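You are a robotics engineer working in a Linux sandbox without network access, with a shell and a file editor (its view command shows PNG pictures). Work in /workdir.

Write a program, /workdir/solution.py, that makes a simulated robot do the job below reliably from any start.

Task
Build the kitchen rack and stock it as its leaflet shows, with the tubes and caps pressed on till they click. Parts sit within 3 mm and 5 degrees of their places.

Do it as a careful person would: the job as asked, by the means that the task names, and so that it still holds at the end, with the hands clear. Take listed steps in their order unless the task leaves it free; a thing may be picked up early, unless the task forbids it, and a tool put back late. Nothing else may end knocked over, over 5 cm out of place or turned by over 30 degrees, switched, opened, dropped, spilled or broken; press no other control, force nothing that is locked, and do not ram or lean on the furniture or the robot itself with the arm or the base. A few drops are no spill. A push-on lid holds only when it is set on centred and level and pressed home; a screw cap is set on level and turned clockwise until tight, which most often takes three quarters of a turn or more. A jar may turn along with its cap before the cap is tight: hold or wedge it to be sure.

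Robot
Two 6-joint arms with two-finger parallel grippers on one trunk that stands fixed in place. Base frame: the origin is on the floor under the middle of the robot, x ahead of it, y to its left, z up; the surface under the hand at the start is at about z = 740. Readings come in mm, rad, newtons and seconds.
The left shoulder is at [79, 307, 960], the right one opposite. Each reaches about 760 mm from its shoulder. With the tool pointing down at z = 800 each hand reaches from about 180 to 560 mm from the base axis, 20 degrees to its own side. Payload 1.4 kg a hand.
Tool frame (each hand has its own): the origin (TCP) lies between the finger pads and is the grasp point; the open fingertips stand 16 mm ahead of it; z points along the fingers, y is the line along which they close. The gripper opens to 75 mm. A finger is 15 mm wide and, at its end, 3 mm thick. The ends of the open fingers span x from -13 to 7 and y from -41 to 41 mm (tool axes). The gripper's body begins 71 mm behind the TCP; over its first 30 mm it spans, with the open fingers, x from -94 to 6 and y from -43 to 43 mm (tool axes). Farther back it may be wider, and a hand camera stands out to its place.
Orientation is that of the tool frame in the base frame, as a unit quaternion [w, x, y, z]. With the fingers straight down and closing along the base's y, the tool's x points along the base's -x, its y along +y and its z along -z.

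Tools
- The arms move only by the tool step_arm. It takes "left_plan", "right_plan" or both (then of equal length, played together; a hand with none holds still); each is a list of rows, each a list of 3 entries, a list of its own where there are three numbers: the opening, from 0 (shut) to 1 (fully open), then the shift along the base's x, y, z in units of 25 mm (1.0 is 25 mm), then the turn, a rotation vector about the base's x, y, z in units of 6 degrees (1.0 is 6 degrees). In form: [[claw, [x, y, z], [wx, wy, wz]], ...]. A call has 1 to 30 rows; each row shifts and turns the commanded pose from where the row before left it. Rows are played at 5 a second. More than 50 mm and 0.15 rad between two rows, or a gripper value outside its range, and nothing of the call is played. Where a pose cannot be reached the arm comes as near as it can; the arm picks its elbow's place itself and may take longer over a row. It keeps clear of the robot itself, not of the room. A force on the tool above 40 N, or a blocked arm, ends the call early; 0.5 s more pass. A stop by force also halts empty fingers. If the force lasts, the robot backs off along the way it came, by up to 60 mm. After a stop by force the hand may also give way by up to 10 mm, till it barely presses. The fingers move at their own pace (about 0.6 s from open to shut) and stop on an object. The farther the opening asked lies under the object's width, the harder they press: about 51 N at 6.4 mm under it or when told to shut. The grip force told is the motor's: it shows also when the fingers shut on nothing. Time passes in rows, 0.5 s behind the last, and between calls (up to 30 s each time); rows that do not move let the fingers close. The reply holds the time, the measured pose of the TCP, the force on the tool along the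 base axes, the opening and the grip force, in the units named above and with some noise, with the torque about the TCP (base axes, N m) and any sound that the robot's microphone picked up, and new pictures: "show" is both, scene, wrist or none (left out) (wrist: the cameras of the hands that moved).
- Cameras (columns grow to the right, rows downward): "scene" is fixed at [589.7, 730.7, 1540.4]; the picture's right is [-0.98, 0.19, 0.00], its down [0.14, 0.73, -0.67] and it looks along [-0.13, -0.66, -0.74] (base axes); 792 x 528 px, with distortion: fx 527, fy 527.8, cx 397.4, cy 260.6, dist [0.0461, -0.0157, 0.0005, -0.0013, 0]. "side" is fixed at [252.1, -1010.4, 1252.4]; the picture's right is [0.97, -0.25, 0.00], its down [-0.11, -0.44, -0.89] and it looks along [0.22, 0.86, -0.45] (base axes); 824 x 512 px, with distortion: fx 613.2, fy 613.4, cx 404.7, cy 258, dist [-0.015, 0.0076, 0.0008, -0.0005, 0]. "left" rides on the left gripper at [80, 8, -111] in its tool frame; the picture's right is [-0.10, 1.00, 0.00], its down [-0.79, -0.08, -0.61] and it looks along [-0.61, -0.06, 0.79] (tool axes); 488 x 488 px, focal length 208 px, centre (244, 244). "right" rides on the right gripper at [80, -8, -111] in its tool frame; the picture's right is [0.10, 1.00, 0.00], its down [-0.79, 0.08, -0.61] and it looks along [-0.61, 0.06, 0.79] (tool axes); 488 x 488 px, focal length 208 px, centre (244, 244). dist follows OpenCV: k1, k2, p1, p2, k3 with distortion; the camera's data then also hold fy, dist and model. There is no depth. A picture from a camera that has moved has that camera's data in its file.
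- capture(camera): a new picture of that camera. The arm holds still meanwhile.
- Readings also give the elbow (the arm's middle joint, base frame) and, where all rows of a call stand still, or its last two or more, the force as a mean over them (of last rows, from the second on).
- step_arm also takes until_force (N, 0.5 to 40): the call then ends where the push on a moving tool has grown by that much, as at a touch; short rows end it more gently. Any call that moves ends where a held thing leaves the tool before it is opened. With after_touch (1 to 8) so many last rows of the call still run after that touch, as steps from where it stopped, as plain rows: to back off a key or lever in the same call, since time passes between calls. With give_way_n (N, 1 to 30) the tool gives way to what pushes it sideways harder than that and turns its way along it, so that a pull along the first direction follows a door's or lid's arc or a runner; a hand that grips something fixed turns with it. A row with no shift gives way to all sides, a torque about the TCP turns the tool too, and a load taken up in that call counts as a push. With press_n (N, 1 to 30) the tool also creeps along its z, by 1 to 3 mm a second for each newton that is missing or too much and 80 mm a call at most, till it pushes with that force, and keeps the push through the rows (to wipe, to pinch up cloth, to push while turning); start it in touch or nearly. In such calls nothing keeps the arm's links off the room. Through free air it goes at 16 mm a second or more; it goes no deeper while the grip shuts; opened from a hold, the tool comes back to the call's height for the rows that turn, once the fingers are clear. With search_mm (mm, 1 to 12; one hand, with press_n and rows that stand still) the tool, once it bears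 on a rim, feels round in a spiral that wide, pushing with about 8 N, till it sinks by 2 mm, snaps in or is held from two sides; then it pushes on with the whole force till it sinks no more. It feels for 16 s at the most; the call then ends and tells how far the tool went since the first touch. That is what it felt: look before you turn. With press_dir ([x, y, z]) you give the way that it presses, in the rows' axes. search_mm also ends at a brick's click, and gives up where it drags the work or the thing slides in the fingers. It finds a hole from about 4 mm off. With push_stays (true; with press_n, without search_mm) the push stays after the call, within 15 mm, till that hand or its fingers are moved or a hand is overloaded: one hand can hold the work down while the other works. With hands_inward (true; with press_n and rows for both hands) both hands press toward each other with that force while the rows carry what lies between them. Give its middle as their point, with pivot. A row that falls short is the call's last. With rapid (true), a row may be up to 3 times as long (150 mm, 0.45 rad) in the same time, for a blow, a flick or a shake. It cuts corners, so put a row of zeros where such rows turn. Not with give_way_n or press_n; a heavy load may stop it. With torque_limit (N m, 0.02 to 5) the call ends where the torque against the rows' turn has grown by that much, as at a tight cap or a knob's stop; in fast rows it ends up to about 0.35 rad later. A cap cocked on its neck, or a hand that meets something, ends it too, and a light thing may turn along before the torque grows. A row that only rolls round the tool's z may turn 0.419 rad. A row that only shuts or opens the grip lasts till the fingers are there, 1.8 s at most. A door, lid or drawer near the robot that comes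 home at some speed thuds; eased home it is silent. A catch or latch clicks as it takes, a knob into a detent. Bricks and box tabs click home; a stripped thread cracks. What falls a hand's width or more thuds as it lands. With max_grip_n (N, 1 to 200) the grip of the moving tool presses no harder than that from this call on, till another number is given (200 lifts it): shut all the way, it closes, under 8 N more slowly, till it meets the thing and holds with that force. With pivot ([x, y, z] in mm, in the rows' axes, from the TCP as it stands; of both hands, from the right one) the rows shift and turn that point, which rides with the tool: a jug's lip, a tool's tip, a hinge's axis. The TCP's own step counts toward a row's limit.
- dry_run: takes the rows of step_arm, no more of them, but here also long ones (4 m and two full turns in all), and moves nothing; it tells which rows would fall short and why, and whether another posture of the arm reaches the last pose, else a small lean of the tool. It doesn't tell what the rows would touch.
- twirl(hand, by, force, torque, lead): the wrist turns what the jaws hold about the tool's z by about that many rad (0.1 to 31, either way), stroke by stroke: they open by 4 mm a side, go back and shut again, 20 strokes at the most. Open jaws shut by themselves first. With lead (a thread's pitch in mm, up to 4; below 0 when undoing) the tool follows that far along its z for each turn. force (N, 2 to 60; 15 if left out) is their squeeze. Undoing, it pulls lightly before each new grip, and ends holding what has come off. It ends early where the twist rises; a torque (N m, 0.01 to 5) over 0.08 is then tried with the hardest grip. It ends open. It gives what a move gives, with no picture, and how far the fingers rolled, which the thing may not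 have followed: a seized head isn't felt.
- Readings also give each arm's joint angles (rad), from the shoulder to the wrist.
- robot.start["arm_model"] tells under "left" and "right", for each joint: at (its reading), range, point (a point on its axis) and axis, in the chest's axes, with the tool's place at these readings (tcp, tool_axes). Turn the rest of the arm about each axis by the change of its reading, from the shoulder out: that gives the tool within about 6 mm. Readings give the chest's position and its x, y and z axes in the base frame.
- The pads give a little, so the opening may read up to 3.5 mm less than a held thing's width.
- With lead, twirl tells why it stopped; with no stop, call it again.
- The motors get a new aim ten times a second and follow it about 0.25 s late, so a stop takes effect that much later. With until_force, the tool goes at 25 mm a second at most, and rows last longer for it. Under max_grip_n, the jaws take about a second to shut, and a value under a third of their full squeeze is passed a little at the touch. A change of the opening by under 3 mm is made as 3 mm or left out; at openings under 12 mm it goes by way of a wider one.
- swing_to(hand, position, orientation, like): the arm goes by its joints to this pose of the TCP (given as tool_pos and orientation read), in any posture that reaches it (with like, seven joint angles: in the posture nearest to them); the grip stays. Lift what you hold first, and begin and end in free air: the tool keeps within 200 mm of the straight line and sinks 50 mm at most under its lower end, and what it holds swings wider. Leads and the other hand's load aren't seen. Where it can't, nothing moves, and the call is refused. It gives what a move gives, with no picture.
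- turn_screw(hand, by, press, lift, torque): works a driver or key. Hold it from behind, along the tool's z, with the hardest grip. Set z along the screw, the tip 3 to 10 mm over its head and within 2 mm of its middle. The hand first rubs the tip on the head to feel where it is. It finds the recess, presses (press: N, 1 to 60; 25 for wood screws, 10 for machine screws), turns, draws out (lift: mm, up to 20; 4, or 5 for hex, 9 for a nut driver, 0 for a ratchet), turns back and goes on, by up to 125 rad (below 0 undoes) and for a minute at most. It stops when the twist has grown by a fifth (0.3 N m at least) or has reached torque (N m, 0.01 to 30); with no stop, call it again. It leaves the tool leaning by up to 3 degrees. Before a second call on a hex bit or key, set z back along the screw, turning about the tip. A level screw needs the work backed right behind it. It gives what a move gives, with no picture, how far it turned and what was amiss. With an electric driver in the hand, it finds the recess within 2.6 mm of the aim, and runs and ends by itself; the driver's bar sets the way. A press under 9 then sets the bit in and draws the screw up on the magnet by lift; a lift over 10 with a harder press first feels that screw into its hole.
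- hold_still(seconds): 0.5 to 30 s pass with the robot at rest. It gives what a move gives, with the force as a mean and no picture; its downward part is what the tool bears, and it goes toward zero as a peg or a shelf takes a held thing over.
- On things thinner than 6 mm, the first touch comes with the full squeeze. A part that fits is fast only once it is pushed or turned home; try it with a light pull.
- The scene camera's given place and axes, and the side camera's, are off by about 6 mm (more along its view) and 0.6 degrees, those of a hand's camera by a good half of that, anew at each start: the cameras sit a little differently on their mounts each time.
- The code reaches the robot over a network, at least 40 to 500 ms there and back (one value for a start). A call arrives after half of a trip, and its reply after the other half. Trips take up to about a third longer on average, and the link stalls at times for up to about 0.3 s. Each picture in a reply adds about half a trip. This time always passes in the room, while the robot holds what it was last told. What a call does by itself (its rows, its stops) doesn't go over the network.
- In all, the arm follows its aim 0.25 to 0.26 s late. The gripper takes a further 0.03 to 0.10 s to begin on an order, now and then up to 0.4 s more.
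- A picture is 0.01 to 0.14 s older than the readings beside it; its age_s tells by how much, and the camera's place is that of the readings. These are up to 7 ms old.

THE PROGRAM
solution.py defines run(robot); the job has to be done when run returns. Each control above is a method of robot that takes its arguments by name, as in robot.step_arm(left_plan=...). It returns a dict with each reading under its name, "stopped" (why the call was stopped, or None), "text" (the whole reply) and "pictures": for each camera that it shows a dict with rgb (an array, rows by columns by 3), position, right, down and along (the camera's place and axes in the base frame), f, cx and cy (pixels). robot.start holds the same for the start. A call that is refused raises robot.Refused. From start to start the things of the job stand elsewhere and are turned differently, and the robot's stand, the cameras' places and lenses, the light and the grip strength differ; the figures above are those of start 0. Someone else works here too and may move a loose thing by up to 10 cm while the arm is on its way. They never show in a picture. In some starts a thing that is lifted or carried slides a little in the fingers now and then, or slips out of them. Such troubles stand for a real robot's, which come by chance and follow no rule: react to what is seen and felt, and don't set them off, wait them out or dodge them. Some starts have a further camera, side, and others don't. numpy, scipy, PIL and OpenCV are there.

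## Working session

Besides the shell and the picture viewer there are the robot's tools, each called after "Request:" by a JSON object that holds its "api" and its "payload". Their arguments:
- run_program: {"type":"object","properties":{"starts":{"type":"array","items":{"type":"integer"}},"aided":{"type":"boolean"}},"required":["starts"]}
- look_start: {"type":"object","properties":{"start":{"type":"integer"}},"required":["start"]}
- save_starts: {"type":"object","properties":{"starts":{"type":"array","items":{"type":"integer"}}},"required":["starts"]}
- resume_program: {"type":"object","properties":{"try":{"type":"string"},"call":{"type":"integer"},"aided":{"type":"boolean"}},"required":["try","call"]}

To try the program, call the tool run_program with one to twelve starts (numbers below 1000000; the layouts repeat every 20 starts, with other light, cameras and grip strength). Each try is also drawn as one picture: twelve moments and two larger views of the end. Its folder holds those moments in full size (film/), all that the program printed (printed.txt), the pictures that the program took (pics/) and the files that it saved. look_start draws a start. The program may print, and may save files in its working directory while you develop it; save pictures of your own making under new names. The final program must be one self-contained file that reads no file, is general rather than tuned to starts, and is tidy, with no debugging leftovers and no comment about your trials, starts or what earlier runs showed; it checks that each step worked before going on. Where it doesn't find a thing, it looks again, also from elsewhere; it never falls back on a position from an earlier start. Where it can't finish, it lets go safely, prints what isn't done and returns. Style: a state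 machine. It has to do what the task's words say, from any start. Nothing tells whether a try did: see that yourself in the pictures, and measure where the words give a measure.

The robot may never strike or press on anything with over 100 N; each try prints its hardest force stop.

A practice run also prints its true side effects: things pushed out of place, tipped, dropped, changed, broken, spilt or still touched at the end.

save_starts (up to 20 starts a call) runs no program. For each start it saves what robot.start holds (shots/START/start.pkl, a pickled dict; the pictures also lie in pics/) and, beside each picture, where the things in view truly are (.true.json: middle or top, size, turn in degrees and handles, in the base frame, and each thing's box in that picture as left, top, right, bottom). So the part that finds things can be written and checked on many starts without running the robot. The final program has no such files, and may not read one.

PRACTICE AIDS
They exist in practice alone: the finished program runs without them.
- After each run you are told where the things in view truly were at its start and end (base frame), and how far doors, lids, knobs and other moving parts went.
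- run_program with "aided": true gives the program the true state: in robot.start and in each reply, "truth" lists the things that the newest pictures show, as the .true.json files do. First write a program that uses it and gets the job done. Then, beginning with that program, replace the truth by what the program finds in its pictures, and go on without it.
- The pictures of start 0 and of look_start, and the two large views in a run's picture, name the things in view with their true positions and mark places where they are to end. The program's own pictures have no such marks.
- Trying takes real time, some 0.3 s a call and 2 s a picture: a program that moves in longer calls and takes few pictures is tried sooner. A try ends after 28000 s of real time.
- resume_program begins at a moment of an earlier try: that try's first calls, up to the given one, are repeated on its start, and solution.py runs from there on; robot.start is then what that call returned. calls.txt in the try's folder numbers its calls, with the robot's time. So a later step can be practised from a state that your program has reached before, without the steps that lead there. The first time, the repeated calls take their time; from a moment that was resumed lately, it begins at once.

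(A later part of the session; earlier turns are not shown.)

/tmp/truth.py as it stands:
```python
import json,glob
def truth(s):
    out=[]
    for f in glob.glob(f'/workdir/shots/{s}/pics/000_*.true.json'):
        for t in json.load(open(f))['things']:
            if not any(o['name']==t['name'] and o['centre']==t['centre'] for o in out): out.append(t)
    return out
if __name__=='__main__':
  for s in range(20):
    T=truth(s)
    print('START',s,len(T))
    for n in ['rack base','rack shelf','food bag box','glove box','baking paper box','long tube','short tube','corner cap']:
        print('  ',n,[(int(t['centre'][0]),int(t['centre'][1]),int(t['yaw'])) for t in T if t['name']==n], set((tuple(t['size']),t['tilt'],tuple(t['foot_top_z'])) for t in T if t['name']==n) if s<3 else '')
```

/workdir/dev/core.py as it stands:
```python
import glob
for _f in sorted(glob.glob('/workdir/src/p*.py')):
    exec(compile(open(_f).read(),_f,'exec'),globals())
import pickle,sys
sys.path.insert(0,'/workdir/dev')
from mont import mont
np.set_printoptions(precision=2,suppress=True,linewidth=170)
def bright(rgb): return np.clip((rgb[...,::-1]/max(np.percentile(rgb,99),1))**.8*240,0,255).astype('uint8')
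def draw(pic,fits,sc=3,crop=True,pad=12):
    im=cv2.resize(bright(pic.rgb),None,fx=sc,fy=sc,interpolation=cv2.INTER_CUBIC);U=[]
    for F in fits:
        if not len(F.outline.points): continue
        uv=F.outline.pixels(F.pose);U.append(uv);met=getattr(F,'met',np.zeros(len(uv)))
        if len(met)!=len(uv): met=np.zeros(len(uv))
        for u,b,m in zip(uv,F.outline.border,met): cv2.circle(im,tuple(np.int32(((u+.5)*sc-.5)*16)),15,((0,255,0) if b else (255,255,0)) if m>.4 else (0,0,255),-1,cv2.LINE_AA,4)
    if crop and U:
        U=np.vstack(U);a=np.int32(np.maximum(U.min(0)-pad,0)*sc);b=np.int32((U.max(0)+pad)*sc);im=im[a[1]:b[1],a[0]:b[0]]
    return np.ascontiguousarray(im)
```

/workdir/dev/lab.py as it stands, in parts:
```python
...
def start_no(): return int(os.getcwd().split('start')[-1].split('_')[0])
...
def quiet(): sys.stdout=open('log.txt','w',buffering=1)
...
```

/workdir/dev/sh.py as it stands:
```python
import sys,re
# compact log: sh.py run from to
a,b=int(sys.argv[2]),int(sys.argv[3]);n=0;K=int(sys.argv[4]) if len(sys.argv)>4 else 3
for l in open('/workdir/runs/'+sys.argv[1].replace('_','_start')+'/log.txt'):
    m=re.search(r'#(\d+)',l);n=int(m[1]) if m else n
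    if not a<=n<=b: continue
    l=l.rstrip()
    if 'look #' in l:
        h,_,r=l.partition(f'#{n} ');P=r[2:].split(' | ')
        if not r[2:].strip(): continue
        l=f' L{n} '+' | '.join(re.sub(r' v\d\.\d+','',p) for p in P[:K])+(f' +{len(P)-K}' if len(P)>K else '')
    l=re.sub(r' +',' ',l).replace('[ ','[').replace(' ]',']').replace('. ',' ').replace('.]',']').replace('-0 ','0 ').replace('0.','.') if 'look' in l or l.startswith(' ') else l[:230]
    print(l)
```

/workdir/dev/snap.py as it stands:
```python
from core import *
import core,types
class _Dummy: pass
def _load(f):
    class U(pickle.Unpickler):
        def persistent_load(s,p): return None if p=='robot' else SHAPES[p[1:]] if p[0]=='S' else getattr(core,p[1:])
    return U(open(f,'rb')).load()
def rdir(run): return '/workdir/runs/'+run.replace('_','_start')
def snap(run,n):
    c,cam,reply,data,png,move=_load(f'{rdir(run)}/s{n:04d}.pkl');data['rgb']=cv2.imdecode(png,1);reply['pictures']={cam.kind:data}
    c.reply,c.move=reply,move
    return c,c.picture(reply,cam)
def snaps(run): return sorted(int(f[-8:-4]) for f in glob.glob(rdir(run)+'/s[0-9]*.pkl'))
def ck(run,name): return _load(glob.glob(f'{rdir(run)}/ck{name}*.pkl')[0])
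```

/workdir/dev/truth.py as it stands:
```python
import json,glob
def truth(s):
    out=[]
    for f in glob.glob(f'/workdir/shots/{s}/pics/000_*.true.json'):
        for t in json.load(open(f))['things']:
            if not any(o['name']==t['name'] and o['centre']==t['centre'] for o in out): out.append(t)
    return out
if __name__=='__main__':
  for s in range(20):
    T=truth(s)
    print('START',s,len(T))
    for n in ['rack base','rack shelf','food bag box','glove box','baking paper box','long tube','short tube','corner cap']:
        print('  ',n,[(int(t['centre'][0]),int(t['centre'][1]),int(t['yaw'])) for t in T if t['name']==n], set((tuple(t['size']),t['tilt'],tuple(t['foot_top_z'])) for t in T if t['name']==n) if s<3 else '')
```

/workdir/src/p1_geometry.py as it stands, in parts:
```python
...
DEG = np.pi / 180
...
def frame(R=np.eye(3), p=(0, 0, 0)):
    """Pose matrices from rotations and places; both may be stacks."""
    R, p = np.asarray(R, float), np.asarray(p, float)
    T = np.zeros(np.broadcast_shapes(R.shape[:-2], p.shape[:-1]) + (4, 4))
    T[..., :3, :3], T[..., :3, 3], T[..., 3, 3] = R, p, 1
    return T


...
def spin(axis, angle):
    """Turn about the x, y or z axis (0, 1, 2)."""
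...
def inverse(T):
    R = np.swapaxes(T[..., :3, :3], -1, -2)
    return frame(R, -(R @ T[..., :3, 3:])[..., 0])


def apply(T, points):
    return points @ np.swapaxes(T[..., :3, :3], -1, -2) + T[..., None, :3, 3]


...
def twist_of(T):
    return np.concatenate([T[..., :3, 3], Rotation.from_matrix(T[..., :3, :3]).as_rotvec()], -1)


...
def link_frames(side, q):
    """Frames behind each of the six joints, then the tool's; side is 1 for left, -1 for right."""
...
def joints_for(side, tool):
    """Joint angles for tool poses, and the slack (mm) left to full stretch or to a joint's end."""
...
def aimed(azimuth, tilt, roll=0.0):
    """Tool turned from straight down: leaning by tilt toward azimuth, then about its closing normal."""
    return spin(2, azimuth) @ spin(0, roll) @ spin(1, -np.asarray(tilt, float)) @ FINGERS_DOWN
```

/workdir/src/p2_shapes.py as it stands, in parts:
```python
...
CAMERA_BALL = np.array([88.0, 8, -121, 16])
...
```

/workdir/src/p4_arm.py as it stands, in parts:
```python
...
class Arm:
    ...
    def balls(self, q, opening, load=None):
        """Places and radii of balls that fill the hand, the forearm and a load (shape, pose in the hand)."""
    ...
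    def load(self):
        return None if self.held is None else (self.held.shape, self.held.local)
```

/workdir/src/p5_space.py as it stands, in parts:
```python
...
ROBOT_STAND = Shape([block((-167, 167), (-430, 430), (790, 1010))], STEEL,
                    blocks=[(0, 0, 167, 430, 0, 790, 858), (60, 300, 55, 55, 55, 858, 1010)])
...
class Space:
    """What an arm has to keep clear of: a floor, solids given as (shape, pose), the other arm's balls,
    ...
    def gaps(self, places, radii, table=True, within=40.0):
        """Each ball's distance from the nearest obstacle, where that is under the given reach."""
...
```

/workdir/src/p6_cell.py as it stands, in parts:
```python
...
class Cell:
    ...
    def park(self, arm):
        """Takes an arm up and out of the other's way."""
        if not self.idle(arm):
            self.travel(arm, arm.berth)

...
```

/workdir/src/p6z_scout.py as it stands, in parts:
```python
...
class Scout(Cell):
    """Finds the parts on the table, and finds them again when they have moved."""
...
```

```bash
cd /workdir; sed -i "s/.replace('0.','.') if/ if/" dev/sh.py; cat > solution.py <<'E'
import sys
sys.path.insert(0,'/workdir/dev')
from lab import *
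def run(robot):
    quiet();c=Scout(robot);rng=np.random.default_rng(start_no());out=[]
    for a in c.arms: c.park(a)
    arm=c.arms[start_no()%2]
    while len(out)<450:
        p=np.array([rng.uniform(170,330),rng.uniform(-200,420)*arm.side,rng.uniform(750,1020)])
        T=frame(p=p)@aimed(rng.uniform(0,6.3),rng.uniform(0,90)*DEG)@spin(2,rng.uniform(0,6.3))
        q,s=joints_for(arm.side,T)
        if s<10: continue
        P,r=arm.balls(q,40)
        if (P[:,2]-r).min()<742: continue
        g=Space([(ROBOT_STAND,frame())]).gaps(P,r,table=False,within=200).min()
        if g<-5 or (P[:,0]-r)[:-8].min()>190: continue
        path=[link_frames(arm.side,x)[-1] for x in (np.r_[q[0]*.5+arm.q[0]*.5,arm.q[1:3],(arm.q[3:]+q[3:])/2],np.r_[q[0],.3,1.9,q[3]*.7,q[4:]],q)]
        poses=[arm.reading]+path
        rows=[[.5,((b-a)[:3,3]/25).tolist(),(twist_of(b@inverse(a))[3:]/(6*DEG)).tolist()] for a,b in zip(poses,poses[1:])]
        try: t=robot.dry_run(**{arm.name+'_plan':rows})['text']
        except robot.Refused as e: t='REF '+str(e)
        out.append((arm.side,q,g,t))
        if len(out)<12: print(p,g,t)
    pickle.dump(out,open('probe.pkl','wb'))
E
```

```text
(no output)
```

Request:
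{"api": "run_program", "payload": {"starts": [0]}}

```text
start 0: the program ran to its end; ended at 83 s after 452 calls; force stops 0; side effects: none; picture: runs/025_start0/film.png
truly, at the start (base frame, mm): rack base middle [535.0, -65.0, 757.0], turned -98.0 degrees; rack shelf middle [652.0, 285.0, 762.0], turned -95.0 degrees; rack shelf middle [721.0, -418.0, 762.0], turned -113.0 degrees; food bag box middle [495.0, 255.0, 765.0], turned -75.0 degrees; glove box middle [453.0, -313.0, 758.0], turned -97.0 degrees; baking paper box middle [689.0, -55.0, 760.0], turned -92.0 degrees; long tube middle [674.0, 107.0, 751.0], turned 58.0 degrees; short tube middle [282.0, -424.0, 751.0], turned -72.0 degrees; corner cap middle [301.0, -134.0, 750.0], turned 18.0 degrees; long tube middle [335.0, 169.0, 751.0], turned -106.0 degrees; short tube middle [545.0, -366.0, 751.0], turned -137.0 degrees; corner cap middle [499.0, 111.0, 750.0], turned 19.0 degrees; long tube middle [362.0, 61.0, 751.0], turned -7.0 degrees; short tube middle [358.0, -499.0, 751.0], turned -4.0 degrees; corner cap middle [407.0, -58.0, 750.0], turned -57.0 degrees; long tube middle [306.0, 377.0, 751.0], turned 164.0 degrees
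truly, at the end (base frame, mm): rack base middle [535.0, -65.0, 757.0], turned -98.0 degrees; rack shelf middle [652.0, 285.0, 762.0], turned -95.0 degrees; rack shelf middle [721.0, -418.0, 762.0], turned -113.0 degrees; food bag box middle [495.0, 255.0, 765.0], turned -75.0 degrees; glove box middle [453.0, -313.0, 758.0], turned -97.0 degrees; baking paper box middle [689.0, -55.0, 760.0], turned -92.0 degrees; long tube middle [674.0, 107.0, 751.0], turned 58.0 degrees; short tube middle [282.0, -424.0, 751.0], turned -72.0 degrees; corner cap middle [301.0, -134.0, 750.0], turned 18.0 degrees; long tube middle [335.0, 169.0, 751.0], turned -106.0 degrees; short tube middle [545.0, -366.0, 751.0], turned -137.0 degrees; corner cap middle [499.0, 111.0, 750.0], turned 19.0 degrees; long tube middle [362.0, 61.0, 751.0], turned -7.0 degrees; short tube middle [358.0, -499.0, 751.0], turned -4.0 degrees; corner cap middle [407.0, -58.0, 750.0], turned -57.0 degrees; long tube middle [306.0, 377.0, 751.0], turned 164.0 degrees
```

```bash
cd /workdir; cut -c1-420 runs/025_start0/log.txt | head -14
```

```text
[ 223.78 -106.83  871.59] 31.234643888503385 every row is in reach
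[236.34 255.38 942.01] 67.3171822691641 every row is in reach
[ 291.27  117.91 1000.86] 81.23343351600113 every row is in reach
[233.29 364.36 901.58] 56.602610053785135 every row is in reach
[326.52 165.72 836.31] 24.101543409919245 every row is in reach
[227.97  58.82 896.18] 52.05021955908453 every row is in reach
[191.85  -6.19 943.3 ] 59.61140124297917 every row is in reach
[240.35 279.6  885.25] 34.28293720829095 every row is in reach
[194.37 -76.43 866.71] -0.3267412494016344 every row is in reach
[229.94  93.39 808.46] 43.69610766962532 every row is in reach
[183.56 160.78 948.7 ] 25.63033747704113 every row is in reach
```

```bash
cd /workdir; cat > /tmp/a.py <<'E'
import sys;sys.path.insert(0,'/workdir/dev')
from snap import *
import re
O=pickle.load(open('/workdir/runs/025_start0/probe.pkl','rb'));print(collections.Counter(re.sub(r'[\d.]+','N',t)[:110] for *_,t in O).most_common(8))
for side,q,g,t in sorted(O,key=lambda o:-o[2]):
    if 'every row' not in t:
        L=link_frames(side,q);T=L[-1];print(round(g),'tcp',T[:3,3].round(),'z',T[:3,2].round(1),'cam',apply(T,CAMERA_BALL[None,:3])[0].round(),'wr',L[3][:3,3].round(),L[4][:3,3].round(),'el',L[2][:3,3].round(),'q',q.round(1),re.findall(r'row \d|short by [\d.]+',t)[:4])
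c,p=snap('024_2',411) if 411 in snaps('024_2') else snap('024_2',max(n for n in snaps('024_2') if n<412))
a=c.arms[1];L=link_frames(-1,a.q);T=L[-1];print(T[:3,3],apply(T,CAMERA_BALL[None,:3])[0].round(),L[3][:3,3].round(),L[4][:3,3].round(),L[2][:3,3].round(),a.q)
P,r=a.balls(a.q,22);print(Space([(ROBOT_STAND,frame())]).gaps(P,r,table=False,within=200).min())
E
python3 /tmp/a.py | cut -c1-230 | (head -22; echo; tail -2); python3 dev/sh.py 024_2 405 418 2
```

```text
[('every row is in reach', 412), ("left hand would fall short: row N (row N: the arm would meet the robot's body; short by N mm and N rad; no cle", 29), ("left hand would fall short: row N (row N: the arm would meet the robot's bo
138 tcp [ 195.  -78. 1018.] z [ 0.3 -0.1 -0.9] cam [  78. -102. 1110.] wr [ 178.  -36. 1260.] [ 182.  -48. 1187.] el [  96.  197. 1209.] q [1.2 0.3 1.3 1.4 1.8 1.7] ['row 2', 'row 2', 'short by 9.0']
85 tcp [ 218. -164.  994.] z [ 0.3 -0.4 -0.9] cam [ 188.  -39. 1070.] wr [ 171. -116. 1228.] [ 179. -146. 1160.] el [ 108.  120. 1165.] q [ 1.3  0.7  0.9  1.2  1.7 -0.2] ['row 2', 'row 2', 'short by 7.0']
41 tcp [ 217. -142.  849.] z [ 0. -0. -1.] cam [ 125. -133.  967.] wr [ 254. -133. 1090.] [ 255. -135. 1016.] el [ 152.   95. 1127.] q [1.1 0.9 1.1 1.1 1.6 1.2] ['row 2', 'row 2', 'short by 4.0']
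28 tcp [214. -57. 891.] z [ 0.  -0.1 -1. ] cam [ 229.   37. 1007.] wr [ 202.  -86. 1133.] [ 204.  -90. 1060.] el [ 117.  147. 1182.] q [ 1.2  0.6  1.4  1.1  1.6 -0.5] ['row 2', 'row 2', 'short by 6.0']
18 tcp [ 239. -181.  809.] z [-0.  -0.2 -1. ] cam [266. -76. 913.] wr [ 234. -185. 1053.] [ 238. -195.  980.] el [ 149.   52. 1062.] q [ 1.2  1.2  0.7  1.1  1.5 -0.5] ['row 3', 'row 3', 'short by 198.0']
17 tcp [ 212. -162.  804.] z [-0.3 -0.4 -0.9] cam [237. -36. 882.] wr [ 267. -129. 1036.] [ 274. -143.  964.] el [ 162.   88. 1112.] q [ 1.1  1.   1.2  0.8  1.1 -0.2] ['row 3', 'row 3', 'short by 89.0']
15 tcp [ 229. -111.  790.] z [ 0.1 -0.  -1. ] cam [174. -31. 904.] wr [ 234. -140. 1033.] [ 236. -144.  959.] el [ 146.   82. 1114.] q [1.2 0.9 1.2 0.9 1.7 0.2] ['row 3', 'row 3', 'short by 62.0']
10 tcp [178. 311. 929.] z [ 0.2  0.5 -0.9] cam [110. 194. 992.] wr [ 168.  266. 1169.] [ 170.  266. 1095.] el [ -72.  341. 1171.] q [ 0.3 -0.6  2.5  1.3  2.1  1.3] ['row 3', 'row 3', 'short by 5.0']
9 tcp [218.  84. 829.] z [ 0.1  0.3 -1. ] cam [180. 132. 966.] wr [ 221.  -16. 1050.] [215.  -3. 978.] el [ 126.  170. 1192.] q [ 1.1  0.5  1.9  0.9  1.8 -0.1] ['row 3', 'row 3', 'short by 4.0']
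8 tcp [211. 254. 793.] z [-0.1  0.1 -1. ] cam [199. 319. 928.] wr [ 266.  185. 1020.] [254. 192. 948.] el [ 129.  262. 1217.] q [ 0.5  0.2  2.5  0.6  1.6 -0.6] ['row 3', 'row 3', 'short by 5.0']
8 tcp [205. -99. 864.] z [-0.1  0.1 -1. ] cam [263. -34. 986.] wr [ 198. -156. 1102.] [ 196. -150. 1028.] el [ 125.   84. 1125.] q [ 1.3  0.9  1.   1.3  1.5 -0.8] ['row 3', 'row 3', 'short by 69.0']
8 tcp [212. 383. 875.] z [ 0.5 -0.  -0.9] cam [ 209.  329. 1014.] wr [  90.  395. 1070.] [ 94. 407. 997.] el [  21.  178. 1178.] q [-1.3 -0.6  2.9  0.7  1.1  1.4] ['row 3', 'row 3', 'short by 10.0']
7 tcp [189. 352. 828.] z [-0.2  0.  -1. ] cam [129. 341. 965.] wr [ 281.  358. 1054.] [267. 354. 982.] el [ 100.  311. 1223.] q [-0.3  0.1  2.5  0.8  1.7 -0.1] ['row 3', 'row 3', 'short by 3.0']
7 tcp [ 266. -109.  797.] z [ 0. -0. -1.] cam [327. -45. 918.] wr [ 238. -143. 1037.] [ 238. -143.  963.] el [ 148.   81. 1111.] q [ 1.2  1.   1.1  1.   1.6 -1.1] ['row 3', 'row 3', 'short by 13.0']
6 tcp [202.   1. 825.] z [-0.2 -0.9 -0.3] cam [208. 143. 779.] wr [213. 177. 952.] [260. 140. 909.] el [ 166.  215. 1197.] q [ 0.7  0.5  2.7 -1.   0.5 -0.1] ['row 3', 'row 3', 'short by 4.0']
6 tcp [210. 400. 784.] z [-0.1 -0.1 -1. ] cam [194. 330. 915.] wr [ 257.  465. 1015.] [247. 457. 942.] el [ 136.  364. 1212.] q [-0.7  0.3  2.4  0.6  1.6  0.6] ['row 3', 'row 3', 'short by 8.0']
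4 tcp [195. 105. 862.] z [-0.  0. -1.] cam [130.  45. 983.] wr [ 225.  137. 1102.] [ 225.  137. 1028.] el [  68.  292. 1224.] q [ 0.8 -0.   2.3  0.8  1.6  1.6] ['row 3', 'row 3', 'short by 9.0']
4 tcp [198. 128. 797.] z [-0.5  0.6 -0.7] cam [224. 104. 943.] wr [340. -28. 920.] [304.  14. 872.] el [ 221.  111. 1093.] q [0.9 1.  1.5 1.4 1.6 0.1] ['row 3', 'row 3', 'short by 15.0']
3 tcp [199. 116. 793.] z [-0.1 -0.2 -1. ] cam [141.  94. 930.] wr [ 244.  186. 1018.] [247. 184. 944.] el [ 116.  265. 1220.] q [0.6 0.2 2.6 0.4 1.3 1.3] ['row 3', 'row 3', 'short by 7.0']
3 tcp [199. 305. 966.] z [ 0.3  0.5 -0.8] cam [ 213.  302. 1115.] wr [ 134.  184. 1151.] [ 123.  200. 1080.] el [   0.  395. 1189.] q [ 1.  -0.5  2.5  1.4  2.1 -1.2] ['row 3', 'row 3', 'short by 20.0']
3 tcp [189.  98. 797.] z [-0.2  0.5 -0.8] cam [140.  77. 937.] wr [273. -37. 983.] [252.  -4. 920.] el [ 170.  126. 1147.] q [1.  0.8 1.7 1.2 1.7 0.5] ['row 3', 'row 3', 'short by 17.0']

 L406 short tu q0.89 s0.8 [0.3 0 0.1][0 -0.4 0] T[-7 2 -2]t5/1 | beige sh q0.74 s0.8 [0.1 -0.4 0.1][-0.2 -0.1 0] T[-7 5 -1]y-1t0/0 +2
 L409 short tu q0.85 s1.0 [0.5 0 0.2][0 -0.3 0] T[-7 2 -2]t6/0 | beige sh q0.67 s1.4 [0.2 -0.4 -0.5][0 0.1 -0.2] T[-7 5 -1]y-1t0/0 +2
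== #409 t707.3 fit
 #410 t708.5 miss [0.9 2.6 15.5] [1.2 -0.6 0.3] lead [1.1 -2.1 -9.3] F[-0.9 -1.4 5.7] w21.1 g52.1
 #411 t709.5 miss [1.3 1.3 4] [0.7 -0.4 0.1] lead [-1.1 -3.1 -11.5] F[-0.3 2.5 3.4] w21.1 g52.3
 ?? #412 right hand out of reach, approached as far as the arm can: row 1 (row 1: the arm would meet the robot's body; short by 9.0 mm and 0.035 rad)
 #412 t710.3 miss [0.2 -2.2 1.2] [0.1 -0.5 0.1] lead [0 0 0] F[0 5.1 0.2] w21.1 g52.2
 ?? #413 right hand out of reach, approached as far as the arm can: row 1 (row 1: the arm would meet the robot's body; short by 25.0 mm and 0.087 rad)
 #413 t711.1 miss [0.2 -2.3 1] [0 -0.5 0.1] lead [0 0 0] F[0.6 4.5 1.5] w21.1 g51.9
 ?? #414 right hand out of reach, approached as far as the arm can: row 1 (row 1: the arm would meet the robot's body; short by 30.0 mm and 0.105 rad)
 #414 t711.9 miss [0.2 -2.3 1] [0 -0.5 0.1] lead [0 0 0] F[0.7 4.1 0.8] w21.1 g52.2
 ?? #415 right hand out of reach, approached as far as the arm can: row 1 (row 1: the arm would meet the robot's body; short by 34.0 mm and 0.122 rad)
 #415 t712.7 miss [0.2 -2.3 1] [0 -0.5 0.1] lead [0 0 0] F[0.4 5 1.1] w21.1 g51.5
 ?? #416 right hand out of reach, approached as far as the arm can: row 1 (row 1: the arm would meet the robot's body; short by 39.0 mm and 0.14 rad)
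 #416 t713.5 miss [0.3 -2.3 0.8] [-0.1 -0.4 0.1] lead [0 0 0] F[0.8 5.4 1.6] w21.1 g51.9
 !! #417 t714.9 snap
 #417 t714.9 miss [0.9 2.1 -1.7] [-0.2 -0.9 0.8] lead [0.9 -4.6 -6.3] F[-4.2 -4.8 10.5] w21.1 g52.0
== #417 t714.9 release
 #418 t716.3 miss [-5.1 -16.1 -32.3] [-6.9 2.6 -0.3] lead [7 14.4 22.3] F[-2.1 -1.2 3] w40.0 g0.0
```

```bash
cd /workdir; ls; wc -l src/*; cat build.sh; ls dev; ls runs | tail -5
```

```text
build.sh
dev
pics
runs
shots
solution.py
src
start0
   156 src/p1_geometry.py
   241 src/p2_shapes.py
   322 src/p3_vision.py
   127 src/p3z_finding.py
    95 src/p4_arm.py
    97 src/p5_space.py
   147 src/p6_cell.py
   181 src/p6z_scout.py
   129 src/p7_plan.py
   204 src/p7z_planner.py
   190 src/p8_skills.py
   104 src/p9_job.py
  1993 total
#!/bin/bash
cd /workdir; python3 - "$@" <<'P'
import glob,sys
s='\n\n\n'.join(open(f).read().strip('\n') for f in sorted(glob.glob('src/p*.py')))+'\n'
if 'dev' in sys.argv: s+=open('dev/trace.py').read()
compile(s,'s','exec');open('solution.py','w').write(s);print(len(s.split('\n')),'lines')
P
__pycache__
ba0.py
cal0.py
cal1.py
cal2.py
col0.py
core.py
cov0.py
det0.py
det1.py
det10.py
det2.py
det3.py
det4.py
det5.py
det6.py
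det7.py
det8.py
det9.py
ed.py
ekf0.py
fing.py
fing2.py
fit0.py
kin.py
lab.py
len0.py
lg.sh
mont.py
mot.py
plan0.py
reach0.py
reach1.py
sh.py
sim0.py
site0.py
smoke.py
snap.py
trace.py
tri.py
truth.py
v0.py
vv.py
y0.py
y1.py
y2.py
023_start2
023_start3
024_start1
024_start2
025_start0
```

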